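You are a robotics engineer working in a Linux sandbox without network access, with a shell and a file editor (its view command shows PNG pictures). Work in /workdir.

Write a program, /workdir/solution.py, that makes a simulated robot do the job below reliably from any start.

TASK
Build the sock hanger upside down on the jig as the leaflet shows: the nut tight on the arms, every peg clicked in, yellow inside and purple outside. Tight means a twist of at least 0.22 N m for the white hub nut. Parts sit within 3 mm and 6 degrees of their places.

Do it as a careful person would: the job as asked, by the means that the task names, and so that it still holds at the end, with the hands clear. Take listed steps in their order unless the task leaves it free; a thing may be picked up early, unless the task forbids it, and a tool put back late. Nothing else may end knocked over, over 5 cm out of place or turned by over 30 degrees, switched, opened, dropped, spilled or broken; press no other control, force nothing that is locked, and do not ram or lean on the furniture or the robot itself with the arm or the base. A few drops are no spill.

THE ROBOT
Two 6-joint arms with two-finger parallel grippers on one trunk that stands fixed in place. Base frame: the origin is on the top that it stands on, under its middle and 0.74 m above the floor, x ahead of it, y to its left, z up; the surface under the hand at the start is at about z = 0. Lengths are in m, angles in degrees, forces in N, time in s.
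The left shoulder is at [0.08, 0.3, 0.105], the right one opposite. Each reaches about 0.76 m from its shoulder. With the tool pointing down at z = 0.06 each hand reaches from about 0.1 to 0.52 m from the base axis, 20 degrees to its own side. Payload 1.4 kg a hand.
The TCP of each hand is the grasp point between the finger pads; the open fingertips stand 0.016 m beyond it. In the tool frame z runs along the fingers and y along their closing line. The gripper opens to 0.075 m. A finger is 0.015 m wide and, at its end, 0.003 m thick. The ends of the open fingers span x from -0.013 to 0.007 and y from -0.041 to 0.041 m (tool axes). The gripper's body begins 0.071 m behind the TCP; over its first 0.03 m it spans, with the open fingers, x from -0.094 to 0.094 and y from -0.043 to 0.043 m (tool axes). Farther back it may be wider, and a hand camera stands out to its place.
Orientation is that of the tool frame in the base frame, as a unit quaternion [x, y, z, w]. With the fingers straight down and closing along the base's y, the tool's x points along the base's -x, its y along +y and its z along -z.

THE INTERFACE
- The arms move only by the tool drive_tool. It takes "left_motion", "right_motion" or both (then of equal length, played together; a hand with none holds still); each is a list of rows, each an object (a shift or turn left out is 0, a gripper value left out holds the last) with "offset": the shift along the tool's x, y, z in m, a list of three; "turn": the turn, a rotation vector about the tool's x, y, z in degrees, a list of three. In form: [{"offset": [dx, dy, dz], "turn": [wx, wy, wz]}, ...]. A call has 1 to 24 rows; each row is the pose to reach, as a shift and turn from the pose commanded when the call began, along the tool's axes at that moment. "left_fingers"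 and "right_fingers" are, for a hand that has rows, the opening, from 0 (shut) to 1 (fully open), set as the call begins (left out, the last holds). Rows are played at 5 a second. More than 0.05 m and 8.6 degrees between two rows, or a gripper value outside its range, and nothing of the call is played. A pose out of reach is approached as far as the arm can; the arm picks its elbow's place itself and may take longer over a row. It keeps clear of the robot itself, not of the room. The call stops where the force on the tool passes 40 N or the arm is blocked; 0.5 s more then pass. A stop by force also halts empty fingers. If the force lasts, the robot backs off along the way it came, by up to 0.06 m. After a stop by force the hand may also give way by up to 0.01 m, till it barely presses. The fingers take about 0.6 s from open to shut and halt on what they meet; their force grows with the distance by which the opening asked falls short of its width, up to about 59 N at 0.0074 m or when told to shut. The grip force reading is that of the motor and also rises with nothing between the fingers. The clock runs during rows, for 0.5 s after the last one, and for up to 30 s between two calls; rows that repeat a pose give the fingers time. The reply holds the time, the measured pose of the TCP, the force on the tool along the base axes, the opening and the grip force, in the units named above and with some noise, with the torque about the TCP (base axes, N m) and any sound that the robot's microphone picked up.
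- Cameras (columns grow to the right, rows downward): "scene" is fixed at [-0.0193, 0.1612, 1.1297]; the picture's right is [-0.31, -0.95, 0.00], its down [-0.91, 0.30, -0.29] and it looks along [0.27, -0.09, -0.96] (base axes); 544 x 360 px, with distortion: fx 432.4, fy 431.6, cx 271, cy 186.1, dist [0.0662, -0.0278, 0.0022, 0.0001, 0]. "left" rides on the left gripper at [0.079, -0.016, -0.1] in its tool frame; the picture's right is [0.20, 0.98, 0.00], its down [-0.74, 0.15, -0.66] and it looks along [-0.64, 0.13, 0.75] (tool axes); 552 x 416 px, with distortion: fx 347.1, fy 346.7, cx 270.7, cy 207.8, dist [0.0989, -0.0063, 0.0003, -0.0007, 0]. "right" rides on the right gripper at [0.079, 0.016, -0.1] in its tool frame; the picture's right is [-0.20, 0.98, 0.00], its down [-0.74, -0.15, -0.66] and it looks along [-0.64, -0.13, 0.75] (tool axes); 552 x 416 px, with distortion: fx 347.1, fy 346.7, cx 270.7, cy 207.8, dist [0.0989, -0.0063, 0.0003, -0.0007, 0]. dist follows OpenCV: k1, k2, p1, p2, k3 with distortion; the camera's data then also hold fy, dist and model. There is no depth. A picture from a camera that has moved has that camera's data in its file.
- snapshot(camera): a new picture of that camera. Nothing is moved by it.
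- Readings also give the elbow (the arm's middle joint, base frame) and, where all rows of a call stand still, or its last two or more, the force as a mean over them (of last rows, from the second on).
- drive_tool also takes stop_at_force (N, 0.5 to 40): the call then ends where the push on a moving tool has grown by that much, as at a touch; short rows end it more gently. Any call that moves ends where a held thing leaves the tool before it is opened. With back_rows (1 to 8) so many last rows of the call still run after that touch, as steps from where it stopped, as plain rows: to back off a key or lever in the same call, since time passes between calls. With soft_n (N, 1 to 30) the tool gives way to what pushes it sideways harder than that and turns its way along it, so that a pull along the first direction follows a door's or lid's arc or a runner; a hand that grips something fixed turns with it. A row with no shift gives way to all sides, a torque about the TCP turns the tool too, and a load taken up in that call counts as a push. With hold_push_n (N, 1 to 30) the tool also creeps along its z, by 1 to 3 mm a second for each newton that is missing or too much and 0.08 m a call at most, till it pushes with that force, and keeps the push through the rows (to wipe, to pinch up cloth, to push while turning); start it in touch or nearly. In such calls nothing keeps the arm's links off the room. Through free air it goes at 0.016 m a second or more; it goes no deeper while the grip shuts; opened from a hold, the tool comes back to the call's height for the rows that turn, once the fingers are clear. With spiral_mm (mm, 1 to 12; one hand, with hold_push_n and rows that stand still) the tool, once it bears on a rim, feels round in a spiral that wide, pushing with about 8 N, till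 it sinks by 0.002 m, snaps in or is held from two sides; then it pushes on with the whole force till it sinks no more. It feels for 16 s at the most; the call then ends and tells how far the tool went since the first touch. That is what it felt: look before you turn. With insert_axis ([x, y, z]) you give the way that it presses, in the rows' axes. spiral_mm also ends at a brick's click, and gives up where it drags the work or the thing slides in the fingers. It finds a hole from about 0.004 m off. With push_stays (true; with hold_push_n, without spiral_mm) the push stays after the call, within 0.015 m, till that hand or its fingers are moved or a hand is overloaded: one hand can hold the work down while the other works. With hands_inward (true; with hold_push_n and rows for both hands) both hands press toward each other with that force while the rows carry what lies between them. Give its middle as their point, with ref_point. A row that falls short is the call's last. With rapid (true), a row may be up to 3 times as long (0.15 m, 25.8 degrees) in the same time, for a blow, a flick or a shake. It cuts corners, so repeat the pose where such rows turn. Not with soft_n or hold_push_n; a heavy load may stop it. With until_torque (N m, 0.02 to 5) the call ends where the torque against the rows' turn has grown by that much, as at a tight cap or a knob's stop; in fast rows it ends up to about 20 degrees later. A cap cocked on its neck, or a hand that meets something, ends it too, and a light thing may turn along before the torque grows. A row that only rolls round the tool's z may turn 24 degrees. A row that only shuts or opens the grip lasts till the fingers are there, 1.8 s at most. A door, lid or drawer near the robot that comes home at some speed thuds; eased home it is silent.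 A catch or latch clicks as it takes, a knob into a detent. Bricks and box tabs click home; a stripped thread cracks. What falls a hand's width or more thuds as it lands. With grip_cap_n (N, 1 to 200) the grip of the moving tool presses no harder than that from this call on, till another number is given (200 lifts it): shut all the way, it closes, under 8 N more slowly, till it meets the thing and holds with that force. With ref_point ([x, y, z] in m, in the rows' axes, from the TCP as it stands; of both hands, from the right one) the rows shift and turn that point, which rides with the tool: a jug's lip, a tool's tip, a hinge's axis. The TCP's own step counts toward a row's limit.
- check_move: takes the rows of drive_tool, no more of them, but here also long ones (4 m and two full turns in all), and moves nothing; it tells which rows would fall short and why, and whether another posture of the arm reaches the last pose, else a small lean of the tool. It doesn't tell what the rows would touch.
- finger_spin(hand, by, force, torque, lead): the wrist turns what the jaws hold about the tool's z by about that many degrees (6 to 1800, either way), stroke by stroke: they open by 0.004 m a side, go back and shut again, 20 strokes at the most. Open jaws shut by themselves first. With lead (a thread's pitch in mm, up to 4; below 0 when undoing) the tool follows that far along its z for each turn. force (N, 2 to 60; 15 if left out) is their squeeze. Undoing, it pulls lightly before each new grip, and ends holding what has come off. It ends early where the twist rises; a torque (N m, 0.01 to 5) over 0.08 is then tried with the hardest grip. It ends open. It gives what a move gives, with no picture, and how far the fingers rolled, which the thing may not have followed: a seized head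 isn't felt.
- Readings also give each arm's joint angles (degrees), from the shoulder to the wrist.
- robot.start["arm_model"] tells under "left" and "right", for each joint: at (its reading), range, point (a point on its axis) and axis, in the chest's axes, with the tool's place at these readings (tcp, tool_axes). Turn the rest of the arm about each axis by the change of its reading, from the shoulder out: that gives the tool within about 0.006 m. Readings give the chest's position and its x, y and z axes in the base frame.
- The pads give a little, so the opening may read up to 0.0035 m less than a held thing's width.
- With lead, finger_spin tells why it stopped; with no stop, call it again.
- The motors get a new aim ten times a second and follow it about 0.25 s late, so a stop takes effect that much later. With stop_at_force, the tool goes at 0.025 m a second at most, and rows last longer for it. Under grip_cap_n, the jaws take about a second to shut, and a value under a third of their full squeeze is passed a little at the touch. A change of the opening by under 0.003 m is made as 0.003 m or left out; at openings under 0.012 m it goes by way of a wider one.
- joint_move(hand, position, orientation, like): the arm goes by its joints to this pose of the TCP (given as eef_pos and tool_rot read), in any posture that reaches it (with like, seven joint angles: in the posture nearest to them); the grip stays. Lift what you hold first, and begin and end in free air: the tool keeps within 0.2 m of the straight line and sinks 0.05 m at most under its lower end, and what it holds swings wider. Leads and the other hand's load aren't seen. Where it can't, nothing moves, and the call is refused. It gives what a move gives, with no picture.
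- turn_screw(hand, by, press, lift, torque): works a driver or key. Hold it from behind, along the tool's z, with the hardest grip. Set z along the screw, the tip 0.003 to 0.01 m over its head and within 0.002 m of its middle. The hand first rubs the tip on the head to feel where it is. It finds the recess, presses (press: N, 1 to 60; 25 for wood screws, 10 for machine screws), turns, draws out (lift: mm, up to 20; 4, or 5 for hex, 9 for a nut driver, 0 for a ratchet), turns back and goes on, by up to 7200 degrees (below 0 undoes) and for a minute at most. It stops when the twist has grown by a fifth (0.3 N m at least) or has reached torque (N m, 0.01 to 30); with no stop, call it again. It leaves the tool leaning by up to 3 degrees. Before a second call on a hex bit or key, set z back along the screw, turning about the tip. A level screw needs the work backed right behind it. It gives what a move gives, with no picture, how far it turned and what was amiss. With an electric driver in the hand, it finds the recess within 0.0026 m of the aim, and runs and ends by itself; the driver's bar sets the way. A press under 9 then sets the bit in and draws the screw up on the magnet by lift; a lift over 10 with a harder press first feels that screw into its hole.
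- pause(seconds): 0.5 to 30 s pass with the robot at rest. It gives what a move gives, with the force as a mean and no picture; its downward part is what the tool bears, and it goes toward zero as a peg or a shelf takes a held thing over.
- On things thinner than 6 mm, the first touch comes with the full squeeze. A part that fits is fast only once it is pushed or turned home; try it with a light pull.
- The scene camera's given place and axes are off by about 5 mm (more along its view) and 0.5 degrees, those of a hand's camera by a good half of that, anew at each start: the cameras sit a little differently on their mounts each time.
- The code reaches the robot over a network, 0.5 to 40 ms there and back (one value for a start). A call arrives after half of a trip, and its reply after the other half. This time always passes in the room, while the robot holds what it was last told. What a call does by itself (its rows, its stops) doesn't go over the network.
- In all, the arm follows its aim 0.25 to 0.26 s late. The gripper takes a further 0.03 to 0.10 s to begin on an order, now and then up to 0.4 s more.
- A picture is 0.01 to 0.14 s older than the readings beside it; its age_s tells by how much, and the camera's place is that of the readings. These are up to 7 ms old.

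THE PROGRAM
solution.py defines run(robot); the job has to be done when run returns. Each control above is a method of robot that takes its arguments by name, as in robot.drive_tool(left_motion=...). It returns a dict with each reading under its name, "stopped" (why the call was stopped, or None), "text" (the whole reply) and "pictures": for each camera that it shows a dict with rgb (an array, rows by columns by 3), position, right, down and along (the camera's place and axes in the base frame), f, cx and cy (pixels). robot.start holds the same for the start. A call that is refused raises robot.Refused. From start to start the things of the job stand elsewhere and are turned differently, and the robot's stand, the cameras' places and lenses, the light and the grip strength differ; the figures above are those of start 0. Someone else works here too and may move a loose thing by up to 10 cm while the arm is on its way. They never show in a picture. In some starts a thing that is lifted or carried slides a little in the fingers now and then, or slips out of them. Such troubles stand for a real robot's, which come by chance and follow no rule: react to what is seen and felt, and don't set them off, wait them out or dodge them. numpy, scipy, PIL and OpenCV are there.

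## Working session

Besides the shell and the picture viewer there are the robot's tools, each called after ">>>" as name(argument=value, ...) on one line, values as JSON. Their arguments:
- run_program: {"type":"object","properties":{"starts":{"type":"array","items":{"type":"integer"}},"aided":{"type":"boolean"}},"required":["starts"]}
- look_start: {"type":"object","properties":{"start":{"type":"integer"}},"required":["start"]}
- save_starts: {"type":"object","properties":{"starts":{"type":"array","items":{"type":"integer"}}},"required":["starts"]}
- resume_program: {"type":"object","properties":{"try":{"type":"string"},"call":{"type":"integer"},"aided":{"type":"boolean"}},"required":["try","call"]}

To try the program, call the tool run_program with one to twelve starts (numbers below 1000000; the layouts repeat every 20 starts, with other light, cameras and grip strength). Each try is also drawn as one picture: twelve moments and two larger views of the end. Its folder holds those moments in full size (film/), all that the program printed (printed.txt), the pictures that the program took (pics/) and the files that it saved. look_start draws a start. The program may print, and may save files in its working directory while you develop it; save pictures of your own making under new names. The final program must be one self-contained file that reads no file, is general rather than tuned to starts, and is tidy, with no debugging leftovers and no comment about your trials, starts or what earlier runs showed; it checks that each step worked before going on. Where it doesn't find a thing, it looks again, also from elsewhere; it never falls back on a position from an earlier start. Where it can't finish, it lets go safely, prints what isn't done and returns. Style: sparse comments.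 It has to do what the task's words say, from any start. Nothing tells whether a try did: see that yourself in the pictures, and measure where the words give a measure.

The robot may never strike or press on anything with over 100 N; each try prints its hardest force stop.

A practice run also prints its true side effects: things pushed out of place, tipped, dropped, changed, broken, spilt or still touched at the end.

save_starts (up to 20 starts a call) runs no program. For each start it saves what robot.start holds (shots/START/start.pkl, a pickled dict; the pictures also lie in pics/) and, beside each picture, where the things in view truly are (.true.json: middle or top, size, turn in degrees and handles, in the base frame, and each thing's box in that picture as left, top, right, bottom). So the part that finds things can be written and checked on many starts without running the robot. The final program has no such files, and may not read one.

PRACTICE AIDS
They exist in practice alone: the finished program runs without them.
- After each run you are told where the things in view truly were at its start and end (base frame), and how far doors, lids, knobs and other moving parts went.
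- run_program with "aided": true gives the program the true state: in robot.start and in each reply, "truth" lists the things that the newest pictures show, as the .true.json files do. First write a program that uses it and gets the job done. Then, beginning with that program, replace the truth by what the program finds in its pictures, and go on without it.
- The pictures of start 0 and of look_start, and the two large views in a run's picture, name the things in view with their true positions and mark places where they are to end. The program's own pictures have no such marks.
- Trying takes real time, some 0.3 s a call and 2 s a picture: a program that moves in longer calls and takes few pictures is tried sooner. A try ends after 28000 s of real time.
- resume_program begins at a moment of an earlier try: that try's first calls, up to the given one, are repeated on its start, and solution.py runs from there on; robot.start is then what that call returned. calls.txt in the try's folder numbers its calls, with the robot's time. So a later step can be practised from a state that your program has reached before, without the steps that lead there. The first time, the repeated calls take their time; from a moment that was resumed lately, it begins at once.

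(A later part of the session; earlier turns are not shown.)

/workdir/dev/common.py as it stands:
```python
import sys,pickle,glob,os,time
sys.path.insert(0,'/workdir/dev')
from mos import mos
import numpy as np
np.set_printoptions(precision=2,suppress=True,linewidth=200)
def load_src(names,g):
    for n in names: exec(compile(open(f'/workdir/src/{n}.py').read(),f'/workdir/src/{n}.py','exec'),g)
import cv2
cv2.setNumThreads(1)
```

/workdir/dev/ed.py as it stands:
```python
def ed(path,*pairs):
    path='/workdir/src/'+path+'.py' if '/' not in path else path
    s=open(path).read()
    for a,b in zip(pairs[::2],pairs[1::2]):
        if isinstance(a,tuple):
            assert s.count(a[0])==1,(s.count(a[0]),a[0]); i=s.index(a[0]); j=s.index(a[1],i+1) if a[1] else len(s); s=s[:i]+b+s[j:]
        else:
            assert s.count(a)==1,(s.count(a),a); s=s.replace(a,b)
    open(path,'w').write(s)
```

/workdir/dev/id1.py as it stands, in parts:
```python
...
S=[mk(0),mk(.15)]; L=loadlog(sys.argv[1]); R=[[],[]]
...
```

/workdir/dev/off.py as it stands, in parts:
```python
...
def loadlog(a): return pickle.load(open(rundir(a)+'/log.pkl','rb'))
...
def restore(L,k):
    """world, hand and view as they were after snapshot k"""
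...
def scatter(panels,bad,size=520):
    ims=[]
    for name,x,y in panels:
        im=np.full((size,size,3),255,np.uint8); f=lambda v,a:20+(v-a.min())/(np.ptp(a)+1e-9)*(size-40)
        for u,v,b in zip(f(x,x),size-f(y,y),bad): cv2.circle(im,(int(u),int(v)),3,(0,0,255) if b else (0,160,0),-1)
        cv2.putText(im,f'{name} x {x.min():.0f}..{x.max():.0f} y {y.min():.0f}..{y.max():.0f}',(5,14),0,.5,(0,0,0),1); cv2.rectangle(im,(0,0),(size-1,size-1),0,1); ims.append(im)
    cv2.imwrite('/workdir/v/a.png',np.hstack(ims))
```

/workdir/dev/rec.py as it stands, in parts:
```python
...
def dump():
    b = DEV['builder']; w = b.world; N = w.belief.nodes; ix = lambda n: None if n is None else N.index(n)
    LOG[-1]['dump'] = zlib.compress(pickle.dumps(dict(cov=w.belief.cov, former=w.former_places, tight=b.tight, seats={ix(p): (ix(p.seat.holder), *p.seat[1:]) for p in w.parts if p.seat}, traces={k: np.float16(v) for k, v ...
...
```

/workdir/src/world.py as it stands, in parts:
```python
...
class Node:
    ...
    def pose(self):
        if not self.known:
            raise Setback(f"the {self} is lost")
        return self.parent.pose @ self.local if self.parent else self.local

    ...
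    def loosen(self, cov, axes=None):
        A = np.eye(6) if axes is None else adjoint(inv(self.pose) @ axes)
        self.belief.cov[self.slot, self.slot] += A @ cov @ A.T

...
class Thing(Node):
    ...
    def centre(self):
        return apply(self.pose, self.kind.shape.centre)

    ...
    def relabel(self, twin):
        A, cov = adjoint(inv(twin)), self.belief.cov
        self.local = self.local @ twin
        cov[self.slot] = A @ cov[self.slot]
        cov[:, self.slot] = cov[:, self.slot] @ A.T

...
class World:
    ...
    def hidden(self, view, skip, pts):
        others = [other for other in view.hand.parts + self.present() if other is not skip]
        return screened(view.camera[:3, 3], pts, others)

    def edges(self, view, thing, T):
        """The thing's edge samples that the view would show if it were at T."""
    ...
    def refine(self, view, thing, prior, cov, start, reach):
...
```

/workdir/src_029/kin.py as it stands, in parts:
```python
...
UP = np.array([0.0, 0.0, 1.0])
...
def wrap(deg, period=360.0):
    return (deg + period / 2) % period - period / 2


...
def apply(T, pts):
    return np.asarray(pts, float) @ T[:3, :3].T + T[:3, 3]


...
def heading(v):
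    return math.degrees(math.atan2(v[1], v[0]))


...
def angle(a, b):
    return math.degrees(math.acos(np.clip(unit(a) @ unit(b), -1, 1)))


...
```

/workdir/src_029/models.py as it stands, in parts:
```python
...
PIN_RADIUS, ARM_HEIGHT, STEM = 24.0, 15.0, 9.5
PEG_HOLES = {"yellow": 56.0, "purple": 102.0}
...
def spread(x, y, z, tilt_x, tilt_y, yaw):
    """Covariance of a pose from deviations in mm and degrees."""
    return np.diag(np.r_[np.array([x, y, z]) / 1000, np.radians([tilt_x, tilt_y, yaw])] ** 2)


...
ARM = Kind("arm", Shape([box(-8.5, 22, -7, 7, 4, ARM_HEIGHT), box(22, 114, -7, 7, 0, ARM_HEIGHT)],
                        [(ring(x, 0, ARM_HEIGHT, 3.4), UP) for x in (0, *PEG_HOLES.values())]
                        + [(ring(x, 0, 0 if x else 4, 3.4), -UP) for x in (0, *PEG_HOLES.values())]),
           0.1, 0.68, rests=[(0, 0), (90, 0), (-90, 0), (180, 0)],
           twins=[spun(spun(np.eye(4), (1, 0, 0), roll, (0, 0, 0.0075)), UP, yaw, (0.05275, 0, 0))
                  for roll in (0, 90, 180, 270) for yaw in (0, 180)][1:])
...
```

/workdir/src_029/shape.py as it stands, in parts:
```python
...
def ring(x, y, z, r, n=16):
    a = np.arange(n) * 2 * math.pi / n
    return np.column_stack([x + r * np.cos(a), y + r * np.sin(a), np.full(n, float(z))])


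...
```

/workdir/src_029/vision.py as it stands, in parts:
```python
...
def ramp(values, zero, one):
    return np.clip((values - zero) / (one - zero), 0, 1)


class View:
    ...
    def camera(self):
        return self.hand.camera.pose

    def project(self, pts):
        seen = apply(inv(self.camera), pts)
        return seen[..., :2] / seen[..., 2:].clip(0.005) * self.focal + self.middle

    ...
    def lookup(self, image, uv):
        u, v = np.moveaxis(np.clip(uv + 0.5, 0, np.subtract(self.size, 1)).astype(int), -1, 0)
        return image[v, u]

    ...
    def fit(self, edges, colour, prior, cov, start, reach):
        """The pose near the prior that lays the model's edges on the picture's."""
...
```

```bash
cd /workdir && dev/mk.sh src/task.py; grep -n "^DROPS" solution.py; cat src/plan.py src/look.py
```

```text
2647:DROPS = None


# ---------------------------------------------------------------- planning

Grasp = namedtuple("Grasp", "tool width cost entry opening", defaults=(None, None))
Move = namedtuple("Move", "hand grasp seat cost stops")
Drag = namedtuple("Drag", "hand start shift cost")

PAD = np.array([-0.003, 0.0, 0.006])
GAPE, LET_GO, HOVER, NEARLY_SHUT = 0.014, 0.01, 0.012, 0.004
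REGRASP_COST = 3.0


class Seat(namedtuple("Seat", "holder local depth final steady", defaults=(False, True))):
    """A place for a part, in the axes of the thing that takes it, and how deep it goes in."""

    @property
    def pose(self):
        return self.holder.pose @ self.local


def pinches(point, closing, inward, leans, width, cost=0.0, floor=-100.0):
    """Grasps at a point (mm), leaning about the closing line, with the fingers above a floor."""
    for lean, flip in itertools.product(leans, (1, -1)):
        z = about(closing, lean) @ inward
        T = frame(z, flip * np.cross(closing, z), np.divide(point, 1000)) @ pose(None, -PAD)
        lowest = apply(T, FINGER_RINGS[:2].reshape(-1, 3) / 1000)[:, 2].min()
        yield Grasp(shifted(T, UP * max(floor / 1000 - lowest, 0)), width / 1000, cost)


def lying_pinches(rest, point, closing, leans, width, floor):
    """Grasps from above on a part that lies on its side."""
    point = 1000 * apply(rest, np.divide(point, 1000))
    for grasp in pinches(point, closing, -UP, leans, width, 1.0, floor):
        yield grasp._replace(tool=inv(rest) @ grasp.tool)


def hub_grasps():
    for yaw in range(0, 180, 15):
        yield from pinches((0, 0, 28), direction(yaw), -UP, range(-70, 71, 10), 15.5, floor=15)
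    for yaw in range(30, 360, 60):
        out = direction(yaw)
        yield from pinches(35 * out + 5.5 * UP, UP, -out, range(-45, 46, 15), 11.1, 0.3)
    for x in (-13, 0, 13):
        yield from pinches((x, 0, -13), direction(90), UP, range(-45, 46, 15), 12, 0.6)
    yield from pinches((14, 0, -42), direction(90), UP, range(-105, 106, 15), 5.5, 1.2)


def arm_grasps():
    leans = range(-50, 51, 10)
    for x in (40, 56, 76, 100):
        for grasp in pinches((x, 0, 0), direction(90), -UP, leans, 14, ((x - 48) / 40) ** 2, 2.5):
            yield grasp._replace(cost=grasp.cost + 0.6 * (grasp.tool[0, 0] > 0))
    for x in (0, 106):
        yield from pinches((x, 0, 0), direction(90), -UP, leans, 14, 2.0, 2.5)
    for x, roll in itertools.product((5, 56, 100), (90, 180, 270)):
        yield from lying_pinches(ARM.resting(roll, 0), (x, 0, 7.5), direction(90), leans, 14.5, 6)


def nut_grasps():
    for yaw in range(0, 180, 15):
        yield from pinches((0, 0, 0), direction(yaw), -UP, range(-70, 71, 10), 34.4, floor=6.5)
        yield from pinches((0, 0, 0), direction(yaw + 7), -UP, range(-25, 26, 10), 34.4, 1.5, 12)
        yield from pinches((0, 0, 2), direction(yaw), UP, range(-90, 91, 15), 54, 1.0)


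def peg_grasps():
    grasps = [*pinches((0, 0, 36), direction(90), -UP, range(-60, 61, 10), 11.8, 0.2),
              *pinches((0, 0, 34), direction(0), -UP, range(-60, 61, 10), 15.5)]
    leans = (-44, -40, -34, -28, -15, 0, 15, 28, 34, 40, 44)
    for tilt, roll, width in ((90, 0, 15.5), (94, 90, 11.8), (90, 180, 15.5), (94, 270, 11.8)):
        grasps += lying_pinches(PEG.resting(tilt, roll), (0, 0, 33), direction(0), leans, width, 2)
    for grasp in grasps:
        seen_end_on = grasp.tool[2, 0] > 0.2
        yield grasp._replace(cost=grasp.cost + 1.5 * seen_end_on)


@functools.lru_cache(maxsize=None)
def grasps_of(kind):
    def fits(grasp):
        jaws = hand_shape("left", math.ceil(grasp.width * 500 + 1) * 2)
        return jaws.clearance(apply(inv(grasp.tool), kind.shape.probes), 0.01) > 0

    make = {HUB: hub_grasps, ARM: arm_grasps, NUT: nut_grasps, PEG: peg_grasps}[kind]
    return [grasp._replace(entry=grasp.tool, opening=grasp.width + GAPE)
            for grasp in make() if fits(grasp)]


def awkwardness(hand, poses, depths, tools):
    """Cost of every grasp at every pose, infinite where the arm can't come, lift and leave."""
    tools = np.asarray(poses)[:, None] @ np.asarray(tools)
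    costs = np.full(tools.shape[:2], np.inf, np.float32)
    low = np.array([(0.099, 0, -0.084, 1), (-0.099, 0.047, -0.059, 1), (-0.099, -0.047, -0.059, 1)])
    likely = (tools[..., 2, 2] < -0.3) & ((tools[..., 2, :] @ low.T).min(-1) > 0.002)
    tools, lifted, backed = tools[likely], tools[likely], tools[likely]
    lifted[:, 2, 3] += np.asarray(depths)[np.nonzero(likely)[0]] + HOVER
    backed[:, :3, 3] -= STANDOFF * tools[:, :3, 2]
    q, room = hand.solve(np.array([tools, lifted, backed]))
    room, lean = room.min(0), np.degrees(np.arccos(-tools[:, 2, 2].clip(-1, 1)))
    strain = (lean / 35) ** 2 + ((q[0, :, 4] - 90) / 45) ** 2 + (q[0, :, 5] / 200) ** 2
    costs[likely] = np.where(room > 4, strain + 6 / room.clip(1), np.inf)
    return costs


class Planner:
    """Chooses hand, grasp and seat for a part, by way of rests on the table where needed."""

    def __init__(self, hands, part, shunned=()):
        self.part, self.world, self.shunned = part, hands[0].world, shunned
        self.held = part.parent in hands
        self.hands = [part.parent, part.parent.other] if self.held else hands
        self.grasps = grasps_of(part.kind)
        if self.held:
            tool, width = inv(part.local), part.parent.posture.opening
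            self.grasps = [Grasp(tool, width, 0.0, tool, width), *self.grasps]
        self.rooms = [Room(hand, [part]) for hand in self.hands]
        self.origin = Seat(part, np.eye(4), self.world.sunk(part), False)

    def workable(self, room, seat, grasp):
        tool, opening = seat.pose @ grasp.tool, grasp.width + LET_GO
        if seat is self.origin:
            tool, opening = seat.pose @ grasp.entry, grasp.opening
        lifted = shifted(tool, UP * (seat.depth + HOVER))
        poses = [tool, lifted, *(shifted(tool, -d * tool[:3, 2]) for d in (STANDOFF / 2, STANDOFF))]
        margin = -0.001 if self.held and grasp is self.grasps[0] else 0.0015
        return all(room.pose_clearance(T, opening, False) > margin for T in poses)

    def skewed(self, count=8000):
        """Grasps that come at the part askew, so that it turns into line as the fingers shut."""
        T, rng, shape = self.part.pose, self.world.rng, self.part.kind.shape
        plain = [grasp for grasp in self.grasps if (T @ grasp.tool)[2, 2] < -0.4]
        plain = [plain[k] for k in rng.integers(len(plain), size=count)]
        skews = rng.uniform(-1, 1, (count, 7)) * rng.uniform(0.1, 1, (count, 1)) ** 0.5
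        grasps = []
        for grasp, (yaw, sway, lean, x, y, z, gape) in zip(plain, skews):
            tool = grasp.tool @ spun(np.eye(4), (0, 1, 0), 6 * lean, PAD)
            entry, pivot = T @ tool, apply(T @ tool, (0, 0, 0.01))
            entry = spun(entry, np.cross(entry[:3, 1], UP), 25 * sway, pivot)
            entry = spun(entry, UP, 50 * yaw, pivot)
            out = pose(None, (0.004 * x, 0, -0.005 * abs(z)))
            cost = grasp.cost / 2 + 2 + 2 * (yaw ** 2 + 2 * sway ** 2 + z ** 2)
            grasps.append(Grasp(tool @ out, grasp.width, cost,
                                inv(T) @ entry @ out @ flat(0, 0.008 * y, 0, 0),
                                min(grasp.opening + 0.03 * abs(yaw) + 0.006 * gape, WIDE_OPEN)))
        found = []
        for hand, room in zip(self.hands, self.rooms):
            costs = awkwardness(hand, [T], [self.origin.depth], [g.entry for g in grasps])[0]
            costs += [grasp.cost for grasp in grasps]
            costs[~room.sift(T @ [g.entry for g in grasps], GAPE)] = np.inf
            usable = (grasps[k] for k in np.argsort(costs)[:min(np.isfinite(costs).sum(), 1500)]
                      if hand.shape(grasps[k].opening - 0.002).clearance(
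                          apply(inv(grasps[k].entry), shape.probes), 0.01) > 0.002
                      and self.workable(room, self.origin, grasps[k]))
            found += itertools.islice(usable, 25)
        return found

    def plan(self, seats):
        """The next move on the cheapest way to one of the final seats, or None."""
        seats = [self.origin, *seats]
        final = np.array([seat.final for seat in seats])
        poses, depths = [seat.pose for seat in seats], [seat.depth for seat in seats]
        tools, _, _, entries, _ = zip(*self.grasps)
        costs = np.array([np.vstack([awkwardness(hand, poses[:1], depths, entries),
                                     awkwardness(hand, poses[1:], depths[1:], tools)])
                          for hand in self.hands])
        costs[:, final] *= 1.5
        effort = np.array([[grasp.cost + 2 * sum(
            hand is other and gap(grasp.entry, bad.entry)[1] < 12 for other, bad in self.shunned)
            for grasp in self.grasps] for hand in self.hands], np.float32)[:, None]
        checked, anew = set(), effort.copy()
        if self.held:
            costs[:, 0], checked = np.inf, {(0, 0, 0)}
            costs[0, 0, 0], anew[..., 0] = 0, np.inf
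        for _ in range(400):
            left = np.where(final, 0, np.inf).astype(np.float32)
            for _ in range(3):
                onward = (costs + left[:, None]).min(1, keepdims=True) + anew
                left = np.minimum(left, (costs + onward).min((0, 2)) + REGRASP_COST)
                left[0] = np.inf
            totals = costs[:, :1] + effort + costs + left[:, None]
            h, s, g = np.unravel_index(totals.argmin(), totals.shape)
            if np.isinf(totals[h, s, g]):
                return None
            move = self.hands[h], self.grasps[g], seats[s], totals[h, s, g]
            touches = [(h, 0, g), (h, s, g)]
            while not final[s] and len(touches) < 10:
                totals, here = costs[:, s:s + 1] + anew + costs + left[:, None], s
                h, s, g = np.unravel_index(totals.argmin(), totals.shape)
                touches += [(h, here, g), (h, s, g)]
            if all(self._holds(touch, seats, costs, checked) for touch in touches):
                return Move(*move, [seats[s] for _, s, _ in touches[2::2]])
        return None

    def _holds(self, touch, seats, costs, checked):
        """Check a grasp for collisions; if it fails, weed out more of those at the same seat."""
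        h, s, g = touch
        others = [k for k in np.argsort(costs[h, s]) if (h, s, k) not in checked]
        for k in [g, *others[:len(seats) // 100]]:
            if (h, s, k) not in checked and np.isfinite(costs[h, s, k]):
                checked.add((h, s, k))
                if not self.workable(self.rooms[h], seats[s], self.grasps[k]):
                    costs[h, s, k] = np.inf
            if np.isfinite(costs[touch]):
                return True
        return False

    def rests(self, attitudes=None):
        """Free places where the part can be put down to be taken anew."""
        world, kind, room = self.world, self.part.kind, self.rooms[0]
        yaws = range(0, 360, 30)
        seats = [Seat(world.tray, flat(*np.divide(hole, 1000), yaw), STEM / 1000)
                 for hole in world.free_holes() if kind is PEG and not attitudes for yaw in yaws]
        radius = kind.shape.radius + 0.02
        column = Shape([lathe([(1000 * radius, 3), (1000 * radius, 100)], n=10)], step=2)
        feet = [hand.foot for hand in self.hands]
        tops = np.array([world.support(SPOTS + radius * direction(yaw)) for yaw in yaws])
        near = abs(np.linalg.norm(SPOTS[:, None] - feet, axis=2).min(1) - 0.36) < 0.19
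        level = (SPOTS + np.outer(tops[0], UP))[near & (tops.std(0) < 1e-6) & world.on_table(SPOTS)]
        spots = []
        for spot in world.rng.permutation(level):
            if (all(np.linalg.norm(spot - other) > 0.07 for other in spots)
                    and room.clearance(column, pose(None, spot)) > 0):
                spots.append(spot)
        back = inv(world.jig.pose)
        return seats + [Seat(world.jig, back @ flat(*spot, yaw) @ rest, 0.0, steady=not attitudes)
                        for spot in spots for rest in attitudes or kind.steady
                        for yaw in (yaws[:1] if kind is NUT and rest[2, 2] > 0.9 else yaws)]

    def rest_at(self, seats):
        move = self.plan([seat._replace(final=True) for seat in seats])
        return move and move._replace(seat=move.seat._replace(final=False))

    def unload(self, stops=()):
        """A move that puts the held part down, if need be in a way that it can't stay in."""
        T = self.part.pose
        lowest = apply(T, self.part.kind.shape.corners)[:, 2].min()
        T = shifted(T, -np.append(self.part.centre[:2], lowest))
        return self.rest_at([*stops, *self.rests()]) or self.rest_at(self.rests([T]))

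    def roll_over(self):
        """A move that stands an overturned arm on an edge, from which it tips towards upright."""
        if self.part.kind is not ARM or self.part.pose[2, 2] > 0.95:
            return None
        roll = 33 if self.part.pose[2, 2] > -0.3 else 123
        move = self.rest_at(self.rests([shifted(ARM.resting(tilt, 0), 0.006 * UP)
                                        for tilt in (roll, -roll)]))
        return move and move._replace(
            seat=move.seat._replace(local=shifted(move.seat.local, -0.006 * UP)))

    def best(self, goals, stops=()):
        move = self.plan(goals)
        if move is None or move.cost > REGRASP_COST + 5:
            seats = [*goals, *stops, *self.rests()]
            move = self.plan(seats) or move
            if not self.held and (move is None or len(self.shunned) > 1):
                self.grasps = self.grasps + self.skewed()
                move = self.plan(seats) or move
        return move

    def presses(self, hand, count=8000):
        """Random tool poses with the shut fingertips on the part's top."""
        part, rng, shape = self.part, self.world.rng, self.part.kind.shape
        spots = []
        for x in np.arange(-0.05, 0.051, 0.01) * (part.kind is ARM):
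            plumb = part.top + x * part.pose[:3, 0] - np.outer(np.arange(0, 0.05, 0.001), UP)
            spots.append(plumb[shape.distance(apply(inv(part.pose), plumb)).clip(0.0005).argmin()])
        yaw, tips = heading(part.centre - hand.foot), hand.shape(0).corners
        tools = np.array([
            pose(about(direction(yaw + 90), -lean) @ about(direction(yaw), sway))
            @ downward((0, 0, 0), yaw + roll)
            for lean, sway, roll in rng.uniform((-45, -45, -125), (70, 45, 125), (count, 3))])
        tips = apply_each(tools, tips[tips[:, 2] > 0])
        lowest = np.exp((tips[..., 2:].min(1, keepdims=True) - tips[..., 2:]) / 0.0005)
        tools[:, :3, 3] = rng.choice(spots, count) - (tips * lowest).sum(1) / lowest.sum(1)
        return tools

    def drags(self, hand, room):
        """The straight strokes along which a hand that presses on the part can draw it."""
        part, presses = self.part, self.presses(hand)
        for rise in (0.0, 0.02):
            presses = presses[room.sift(flat(0, 0, rise, 0) @ presses, 0)]
        for yaw in range(0, 360, 15):
            starts, shifts = presses, [0.02 * UP, 0 * UP]
            for shift in np.outer(np.arange(0.015, 0.2, 0.015), direction(yaw)):
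                starts = starts[room.sift(pose(None, shift) @ starts, 0)]
                shifts.append(shift)
                usable = (T for T in starts[np.argsort(starts[:, 2, 2])[:20]] if all(
                    room.pose_clearance(shifted(T, d), 0) > 0.003 for d in reversed(shifts)))
                blocked = room.clearance(part.kind.shape, shifted(part.pose, shift + 0.004 * UP))
                if blocked < 0 or (start := next(usable, None)) is None:
                    break
                reach = np.linalg.norm(part.centre + shift - hand.foot)
                if self.world.on_table(part.centre + shift):
                    yield Drag(hand, start, shift, 40 * abs(reach - 0.35) + 3 / (len(shifts) - 2))

    def drag(self, least_length):
        """A stroke that draws a part which can't be gripped to a handier place, or None."""
        options = []
        for hand, room in zip(self.hands, self.rooms):
            for drag in self.drags(hand, room):
                seat = Seat(self.part, pose(None, drag.shift @ self.part.pose[:3, :3]), 0.0)
                costs = awkwardness(hand, [seat.pose], [0], [g.tool for g in self.grasps])[0]
                grips = sum(np.isfinite(costs[k]) and self.workable(room, seat, self.grasps[k])
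                            for k in np.argsort(costs)[:12])
                if grips or np.linalg.norm(drag.shift) > least_length:
                    options.append(drag._replace(cost=drag.cost - 3 * math.sqrt(grips)))
        return min(options, key=lambda drag: drag.cost, default=None)


def next_pair(hands, parts, places):
    """Match parts to places, and return the match for the place that is hardest to reach."""
    world, grasps = hands[0].world, grasps_of(parts[0].kind)
    tools = [grasp.tool for grasp in grasps]
    picks = np.array([awkwardness(hand, [part.pose for part in parts],
                                  [world.sunk(part) for part in parts], tools) for hand in hands])
    picks += [grasp.cost for grasp in grasps]
    puts = np.array([[awkwardness(hand, [seat.pose for seat in place],
                                  [seat.depth for seat in place], tools).min(0)
                      for place in places] for hand in hands])
    hardness = puts.min((0, 2)).clip(0, 20)
    apart = picks.min((0, 2)).clip(0, 20)[:, None] + hardness + REGRASP_COST
    costs = np.minimum((picks[:, :, None] + puts[:, None]).min((0, 3)), apart)
    costs += 0.01 * np.outer(picks.min((0, 2)).clip(0, 20), hardness)
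    p, s = max(zip(*linear_sum_assignment(costs)), key=lambda pair: hardness[pair[1]])
    return parts[p], places[s]


# ------------------------------------------------------------ looking about

# Azimuth towards the middle, radius, height, lean and roll of the tool.
SWEEP = [(0, 0.24, 0.2, 25, 0), (35, 0.24, 0.2, 25, 0), (65, 0.24, 0.2, 25, 0),
         (65, 0.2, 0.16, 5, 20), (65, 0.18, 0.16, 3, -85), (35, 0.24, 0.16, 5, -30),
         (10, 0.24, 0.16, 5, 60), (-20, 0.24, 0.16, 5, 0), (-35, 0.24, 0.2, 25, 0),
         (-70, 0.22, 0.18, 15, 0), (-65, 0.18, 0.16, 3, 85)]


class Lookout:
    """Moves the hand cameras to where things can be found and measured."""

    def __init__(self, world, hands):
        self.world, self.hands, self.gazes = world, hands, []

    def survey(self):
        world = self.world
        views = [View(hand.robot.start["pictures"][hand.side], hand) for hand in self.hands]
        for hand in self.hands:
            hand.slide(shifted(spun(hand.pose, (0, 1, 0), -12, hand.pose[:3, 3]), (-0.03, 0, 0.05)))
            hand.resync()
        for offset in (0, 12, -12):
            for hand, (azimuth, radius, z, lean, roll) in itertools.product(self.hands, SWEEP):
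                yaw = -(azimuth + offset) * SIDE[hand.side]
                T = downward(hand.foot + radius * direction(yaw) + z * UP, yaw, lean)
                hand.travel(inverse(hand.side, T @ flat(0, 0, 0, roll * SIDE[hand.side]))[0],
                            NEARLY_SHUT)
                views.append(hand.picture())
            world.survey(sorted(views, key=lambda view: view.hand.side))
            DEV.pop('fits', None)  # DEV
            if world.jig.known and world.tray.known and world.leaflet.known:
                return
            views = views[:2]
        raise Setback("the jig, the tray or the leaflet was not found")

    def look(self, hand):
        view = hand.picture()
        self.world.update(view)
        note("look", view)  # DEV
        return view

    def viewpoints(self, hand, spot):
        """Tool poses that have the spot in view ahead of the fingertips, with their cost."""
        yaw = heading(spot - hand.foot)
        eye, ray = hand.camera.local[:3, 3], hand.camera.local[:3, :3] @ unit((0, -0.36, 1))
        turns = np.array([
            about(direction(yaw + 90), -lean) @ about(direction(yaw), sway)
            @ downward(spot, yaw + roll)[:3, :3] for lean in range(-30, 76, 15)
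            for sway in range(-40, 41, 20) for roll in (-100, -50, 0, 50, 100)])
        before = [gaze for aim, gaze in self.gazes[-6:] if np.linalg.norm(aim - spot) < 0.05]
        stale = sum(np.exp(-np.square(turns @ ray - gaze @ ray).sum(1) / 0.15)
                    + 0.6 * np.exp(-np.square(turns - gaze).sum((1, 2)) / 2) for gaze in before)
        lowest = 0.06 if self.world.hub.known and self.world.block.known else 0.125
        for distance in (0.2, 0.25, 0.31, 0.38, 0.46):
            tools = np.array([pose(R, spot - R @ (eye + distance * ray)) for R in turns])
            q, room = hand.solve(tools)
            costs = 10 * distance + stale + 2 * (turns @ ray)[:, 2]
            costs += span(q - hand.posture.joints)
            costs += 4 * np.linalg.norm(spot - hand.foot)
            for k in np.flatnonzero((room > 5) & (tools[:, 2, 3] > lowest)):
                yield costs[k], hand, tools[k]

    def look_at(self, spot, size, thing=None, hands=None):
        hands = hands or self.hands
        rooms = {hand: Room(hand) for hand in hands}
        others = [t for t in self.world.present() if t is not thing and t.parent not in hands]
        marks = spot + np.vstack([ring(0, 0, 0, 0.01, 4), ring(0, 0, 0, size, 8)])
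        options = sorted((option for hand in hands for option in self.viewpoints(hand, spot)),
                         key=lambda option: option[0])
        usable = []
        for cost, hand, T in options:
            if len(usable) > 2 and cost > min(option[0] for option in usable):
                break
            shown = hand.sees(T, marks) & ~screened((T @ hand.camera.local)[:3, 3], marks, others)
            if rooms[hand].pose_clearance(T) > 0.015:
                usable.append((cost + 6 * (1 - shown.mean()), hand, T))
        for _, hand, T in sorted(usable, key=lambda option: option[0])[:3]:
            self.gazes.append((spot, T[:3, :3]))
            with contextlib.suppress(Setback):
                hand.travel(T, None if hand.load else NEARLY_SHUT)
                return self.look(hand)
        return None

    def sight(self, thing, hands=None):
        """Measure a thing from close by."""
        for attempt in range(4):
            size = min(thing.kind.shape.radius, 0.035)
            view = self.look_at((thing.centre + thing.top) / 2, size, thing, hands)
            if not thing.known or view and thing.seen_in is view:
                return thing.known
            if attempt or not view:
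                hands = None
        return False

    def search(self, parts, looks):
        for _ in range(looks):
            if part := next((part for part in parts if not part.known), None):
                spot = self.world.likely_spot(part)
                note("search", part, spot)  # DEV
                self.look_at(spot, part.kind.shape.radius + 0.015)

    def calibrate(self):
        """Show each hand a well-known thing from several sides."""
        world = self.world
        marks = [thing for thing in (*world.arms, *world.pegs) if thing.seen_in]
        for hand in self.hands:
            def handiness(mark):
                company = sum(np.linalg.norm(mark.centre - other.centre) < 0.15 for other in marks)
                return 0.02 * min(company, 4) - abs(np.linalg.norm(mark.centre - hand.foot) - 0.36)

            mark = max([*marks, world.jig], key=handiness)
            for _ in range(5):
                self.look_at(mark.top, 0.02, mark, [hand])
```

```bash
cd /workdir && ls runs | tail -50 | tr '\n' ' '; cd dev; cat id1.py; python3 -B -c "
from off import *
L=loadlog('030:118')
for k in (653,656):
    print([t for t in L[k]['r'].get('truth',[]) if 'arm' in t['name']])
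"
```

```text
022_start0 022_start4 022_start5 022_start8 023_start0 023_start2 023_start4 023_start5 023_start6 023_start9 024_start5 025_start20 025_start21 025_start25 025_start26 025_start27 025_start29 026_start21 027_start23 027_start28 027_start30 027_start31 027_start32 027_start33 027_start34 027_start35 027_start36 027_start37 027_start38 027_start39 028_start43 028_start48 028_start50 028_start53 028_start54 028_start55 028_start57 028_start58 029_start60 029_start62 029_start65 029_start66 029_start67 029_start69 030_start101 030_start103 030_start104 030_start111 030_start117 030_start118 from off import *
np.set_printoptions(precision=1,suppress=True,linewidth=200)
def mk(g): return Shape([box(-8.5, 22-g, -7, 7, 4, ARM_HEIGHT), box(22+g, 114, -7, 7, 0, ARM_HEIGHT)],
                        [(ring(x, 0, ARM_HEIGHT, 3.4), UP) for x in (0, *PEG_HOLES.values())]
                        + [(ring(x, 0, 0 if x else 4, 3.4), -UP) for x in (0, *PEG_HOLES.values())])
S=[mk(0),mk(.15)]; L=loadlog(sys.argv[1]); R=[[],[]]
for k,e in enumerate(L[:300]):
    if 'state' not in e: continue
    w,h,v=restore(L,k)
    for a in w.arms:
        if a.known and a is not h.load and a.centre[2]<.02 and w.edges(v,a,a.pose).share>.55 and np.linalg.norm(a.centre-v.camera[:3,3])<.5:
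            T0=a.pose if a.pose[2,2]>.9 else a.pose@ARM.twins[3]
            for i,s in enumerate(S):
                ARM.shape=s; M=[]
                for tw in [np.eye(4),*ARM.twins]:
                    T=T0@tw; f,_=w.refine(v,a,T,spread(1,1,.5,.3,.3,.5),T,4); M.append((f.count*(f.score-.45),f.count) if f else (0,1))
                M=np.array(M); R[i].append((M[1:,0]-M[0,0])/M[0,1]*100)
for r in R:
    r=np.array(r); print(sys.argv[1],len(r),'wrong',(r>0).sum(0),'p90',np.percentile(r,90,axis=0),'max',r.max(0))
[{'name': 'hanger arm', 'centre': [0.339, -0.077, 0.078], 'size': [0.123, 0.014, 0.015], 'yaw': -91.0, 'tilt': 0, 'foot_top_z': [0.07, 0.085]}, {'name': 'hanger arm', 'centre': [0.34, 0.076, 0.078], 'size': [0.123, 0.014, 0.015], 'yaw': 89.0, 'tilt': 0, 'foot_top_z': [0.07, 0.085]}, {'name': 'hanger arm', 'centre': [0.532, 0.356, 0.007], 'size': [0.123, 0.014, 0.015], 'yaw': -80.0, 'tilt': 90, 'foot_top_z': [0.0, 0.014]}, {'name': 'hanger arm', 'centre': [0.272, -0.038, 0.078], 'size': [0.123, 0.014, 0.015], 'yaw': -151.0, 'tilt': 0, 'foot_top_z': [0.07, 0.085]}, {'name': 'hanger arm', 'centre': [0.406, -0.038, 0.078], 'size': [0.123, 0.014, 0.015], 'yaw': -30.0, 'tilt': 0, 'foot_top_z': [0.07, 0.085]}, {'name': 'hanger arm', 'centre': [0.273, 0.039, 0.078], 'size': [0.123, 0.014, 0.015], 'yaw': 149.0, 'tilt': 0, 'foot_top_z': [0.07, 0.085]}]
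[{'name': 'hanger arm', 'centre': [0.339, -0.077, 0.078], 'size': [0.123, 0.014, 0.015], 'yaw': -91.0, 'tilt': 0, 'foot_top_z': [0.07, 0.085]}, {'name': 'hanger arm', 'centre': [0.34, 0.076, 0.078], 'size': [0.123, 0.014, 0.015], 'yaw': 89.0, 'tilt': 0, 'foot_top_z': [0.07, 0.085]}, {'name': 'hanger arm', 'centre': [0.532, 0.356, 0.007], 'size': [0.123, 0.014, 0.015], 'yaw': -80.0, 'tilt': 90, 'foot_top_z': [0.0, 0.014]}, {'name': 'hanger arm', 'centre': [0.272, -0.038, 0.078], 'size': [0.123, 0.014, 0.015], 'yaw': -151.0, 'tilt': 0, 'foot_top_z': [0.07, 0.085]}, {'name': 'hanger arm', 'centre': [0.406, -0.038, 0.078], 'size': [0.123, 0.014, 0.015], 'yaw': -30.0, 'tilt': 0, 'foot_top_z': [0.07, 0.085]}, {'name': 'hanger arm', 'centre': [0.273, 0.039, 0.078], 'size': [0.123, 0.014, 0.015], 'yaw': 149.0, 'tilt': 0, 'foot_top_z': [0.07, 0.085]}]
```

```bash
cd /workdir/dev && cat > id2.py <<'E'
from off import *
# crops of loose arms with their true tilt
ims=[]; D=[]
for a in sys.argv[1:]:
    L=loadlog(a)
    for k,e in enumerate(L):
        if 'state' not in e: continue
        tr=[t for t in e['r'].get('truth',[]) if 'arm' in t['name']]
        st=e['state']['things']
        if not any(i in st and st[i][2,3]<.03 for i in range(1,7)): continue
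        w,h,v=restore(L,k)
        for i,arm in enumerate(w.arms):
            if arm.known and arm is not h.load and arm.centre[2]<.02 and w.edges(v,arm,arm.pose).share>.5 and np.linalg.norm(arm.centre-v.camera[:3,3])<.55:
                t=min(tr,key=lambda t:np.linalg.norm(t['centre']-arm.centre),default=None)
                if t is None or np.linalg.norm(t['centre']-arm.centre)>.02: continue
                D.append((a,k,i,t['tilt'],t['yaw'],round(angle(arm.pose[:3,2],UP)),round(heading(arm.pose[:3,0])),np.linalg.norm(arm.centre-v.camera[:3,3])))
pickle.dump(D,open('/tmp/armviews.pkl','wb'))
import collections
print(collections.Counter((d[0],d[3],round(d[5]/90)*90,abs(wrap(d[4]-d[6]))>90) for d in D))
E
time python3 -B id2.py 030:101 030:103 030:104 030:111 030:117 030:118
```

```text
Counter({('030:118', 0, 0, False): 111, ('030:111', 0, 0, False): 57, ('030:117', 0, 0, False): 57, ('030:104', 0, 0, False): 53, ('030:101', 0, 0, False): 45, ('030:103', 0, 0, False): 45, ('030:101', 90, 90, False): 29, ('030:118', 90, 0, False): 20, ('030:111', 90, 90, False): 10, ('030:118', 180, 180, False): 9, ('030:118', 90, 90, False): 7, ('030:118', 90, 0, True): 3, ('030:101', 90, 0, True): 2})
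real	0m22.753s
user	0m22.264s
sys	0m0.805s
```

```bash
cd /workdir/dev && cat > id3.py <<'E'
from off import *
D=pickle.load(open('/tmp/armviews.pkl','rb')); rng=np.random.default_rng(1)
up=[d for d in D if d[3]==0]; side=[d for d in D if d[3]==90]; ov=[d for d in D if d[3]==180]
sel=[up[i] for i in rng.choice(len(up),16,False)]+[side[i] for i in rng.choice(len(side),11,False)]+ov[:3]
Ls={}; ims=[]
for a,k,i,tilt,yaw,mt,my,dist in sel:
    L=Ls.get(a) or Ls.setdefault(a,loadlog(a)); w,h,v=restore(L,k); arm=w.arms[i]
    p0,p1=v.project(apply(arm.pose,[(-.015,0,.0075),(.12,0,.0075)])); d=p1-p0; n=np.array([-d[1],d[0]])
    M=np.column_stack([d/520,n/520,p0-n*80/520]); im=cv2.warpAffine(np.uint8(v.image.clip(0,255))[...,::-1],M,(520,160),flags=cv2.INTER_CUBIC|cv2.WARP_INVERSE_MAP)
    ims.append(cv2.putText(im,f'{a[4:]}:{k} true {tilt} model {mt} d{dist:.2f}',(5,18),0,.55,(0,0,255),2))
mos(ims,'/workdir/v/a.png',3)
E
python3 -B id3.py
```

```text
(no output)
```

View /workdir/v/a.png

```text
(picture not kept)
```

```bash
cd /workdir/dev && cat > id4.py <<'E'
from off import *
np.set_printoptions(precision=2,suppress=True,linewidth=200)
D=pickle.load(open('/tmp/armviews.pkl','rb')); R={}; last=None
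for a,k,i,tilt,yaw,mt,my,dist in D:
    if a!=last: L=loadlog(a); last=a
    w,h,v=restore(L,k); arm=w.arms[i]
    for tw in [np.eye(4),*ARM.twins]:
        T=arm.pose@tw
        if T[2,2]<.9: continue
        f,_=w.refine(v,arm,T,spread(1,1,.5,.3,.3,.5),T,4)
        if not f: continue
        pts=apply(f.pose,np.array([[(x+d,0,ARM_HEIGHT) for x in (0,56,102)] for d in (0,-6,6)])/1000)
        uv=v.project(pts); ok=(v.lookup(v.inside&~v.gripper,uv)&~w.hidden(v,arm,pts.reshape(-1,3)).reshape(3,3)).all(0)
        g=v.lookup(v.image[...,1],uv); c=(1-g[0]/g[1:].min(0))[ok]
        key='side' if tilt==90 else 'over' if tilt==180 else 'up' if abs(wrap(heading(T[:3,0])-yaw))<90 else 'rev'
        if len(c): R.setdefault(key,[]).append((c.mean(),a,k,c))
for key,r in R.items():
    r.sort(key=lambda x:x[0]); print(key,len(r),np.percentile([x[0] for x in r],[0,1,5,25,50,75,95,99,100]))
print(R['up'][:6]); print(R['side'][-4:])
E
python3 -B id4.py
```

```text
up 364 [0.14 0.24 0.38 0.62 0.7  0.76 0.85 0.87 0.89]
rev 361 [-7.26 -5.49 -4.   -2.27 -1.39 -0.83 -0.31 -0.11  0.08]
side 141 [-0.21 -0.15 -0.06 -0.02 -0.01 -0.01  0.    0.01  0.01]
over 18 [-0.09 -0.09 -0.08 -0.02 -0.01  0.02  0.12  0.29  0.33]
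[(np.float32(0.13858908), '030:111', 202, array([0.17, 0.11], dtype=float32)), (np.float32(0.14788735), '030:111', 205, array([0.19, 0.1 ], dtype=float32)), (np.float32(0.16505247), '030:118', 105, array([0.17, 0.2 , 0.12], dtype=float32)), (np.float32(0.2116983), '030:101', 244, array([-0.05,  0.38,  0.3 ], dtype=float32)), (np.float32(0.25846997), '030:111', 193, array([0.33, 0.3 , 0.14], dtype=float32)), (np.float32(0.26200116), '030:111', 191, array([0.35, 0.26, 0.18], dtype=float32))]
[(np.float32(0.0050495663), '030:101', 539, array([-0.  ,  0.01,  0.01], dtype=float32)), (np.float32(0.006055673), '030:111', 306, array([0.  , 0.01, 0.  ], dtype=float32)), (np.float32(0.0069823265), '030:118', 875, array([-0.  ,  0.01], dtype=float32)), (np.float32(0.0075338483), '030:101', 777, array([ 0.02, -0.01], dtype=float32))]
```

```bash
cd /workdir/dev && python3 -B - <<'E'
from ed import ed
ed('models',
'''                        [(ring(x, 0, ARM_HEIGHT, 3.4), UP) for x in (0, *PEG_HOLES.values())]
                        + [(ring(x, 0, 0 if x else 4, 3.4), -UP) for x in (0, *PEG_HOLES.values())]),
''','''                        [(ring(x, 0, ARM_HEIGHT, 3.4), UP) for x in (0, *PEG_HOLES.values())]
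                        + [(ring(0, 0, 4, 3.4), -UP)]),
''')
ed('world',
'''    def identify(self, view, thing):''','''    def holes_show(self, view, arm, T):
        """From -1 to 1: whether the picture is dark where an arm at T has its peg holes."""
        pts = apply(T, np.divide([(x + aside, 0, ARM_HEIGHT) for aside in (0, -6, 6)
                                  for x in PEG_HOLES.values()], 1000))
        uv = view.project(pts)
        shown = view.lookup(view.inside & ~view.gripper, uv) & ~self.hidden(view, arm, pts)
        hole, *beside = view.lookup(view.image[..., 1], uv).reshape(3, -1)
        dark = ramp(hole / np.minimum(*beside), 0.95, 0.85)
        return np.mean((2 * dark - 1) * shown.reshape(3, -1).all(0))

    def identify(self, view, thing):''',
'''            merit = fit.count * (fit.score - 0.45 + 0.05 * (T[2, 2] > 0.9)) if fit else 0.0
''','''            bonus = 0.05 * (T[2, 2] > 0.9)
            if fit and bonus and thing.kind is ARM:
                bonus += 0.4 * self.holes_show(view, thing, fit.pose)
            merit = fit.count * (fit.score - 0.45 + bonus) if fit else 0.0
''')
E
cat > id5.py <<'E'
from off import *
import collections
D=pickle.load(open('/tmp/armviews.pkl','rb')); C=collections.Counter(); last=None; S=[]
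for a,k,i,tilt,yaw,mt,my,dist in D:
    if a!=last: L=loadlog(a); last=a
    w,h,v=restore(L,k); arm=w.arms[i]
    if tilt==0: arm.relabel(ARM.twins[k%7])
    arm.loosen(spread(1,1,.5,.3,.3,.5)); w.identify(v,arm)
    t=round(angle(arm.pose[:3,2],UP)/90)*90; rev=abs(wrap(heading(arm.pose[:3,0])-yaw))>90
    C[tilt,t,rev]+=1
    if tilt==90: S.append(f"{a[4:]}:{k}:{yaw:.0f}{'+' if arm.pose[2,1]>0 else '-'}{'R' if rev else ''}")
    elif t!=tilt or rev: print(a,k,tilt,t,rev)
print(C); print(' '.join(S))
E
python3 -B id5.py
```

```text
Counter({(0, 0, False): 368, (90, 90, False): 48, (90, 180, False): 14, (180, 180, False): 9, (90, 180, True): 5, (90, 90, True): 3, (90, 0, False): 1})
101:539:58- 101:543:58- 101:571:62- 101:576:62- 101:580:60- 101:583:60- 101:587:60- 101:590:60- 101:595:59- 101:600:59+ 101:605:59- 101:648:63- 101:652:63- 101:675:57- 101:679:57- 101:699:57- 101:704:57- 101:719:58- 101:724:58- 101:738:57- 101:742:57- 101:747:57- 101:750:57+ 101:777:59- 101:782:59- 101:813:60- 101:817:60+ 101:826:62- 101:830:62- 101:847:62- 101:850:62- 111:270:-58+ 111:274:-58+ 111:276:-58+ 111:282:-58+ 111:300:-58+ 111:304:-58+ 111:306:-58-R 111:323:90+ 111:327:90+ 111:424:90+ 118:653:-80- 118:656:-80- 118:659:-80- 118:663:-80- 118:665:-80- 118:815:150+ 118:819:150+R 118:822:150- 118:825:150- 118:828:150- 118:832:150- 118:836:150- 118:852:151- 118:856:151+ 118:858:151+ 118:875:-59- 118:879:-59- 118:883:-59- 118:887:-59+R 118:889:-59- 118:894:-59- 118:898:-59- 118:900:-59- 118:905:-59- 118:909:-59+R 118:911:-59- 118:1011:-91-R 118:1015:-91+R 118:1020:-91+R 118:1022:-91+R
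```

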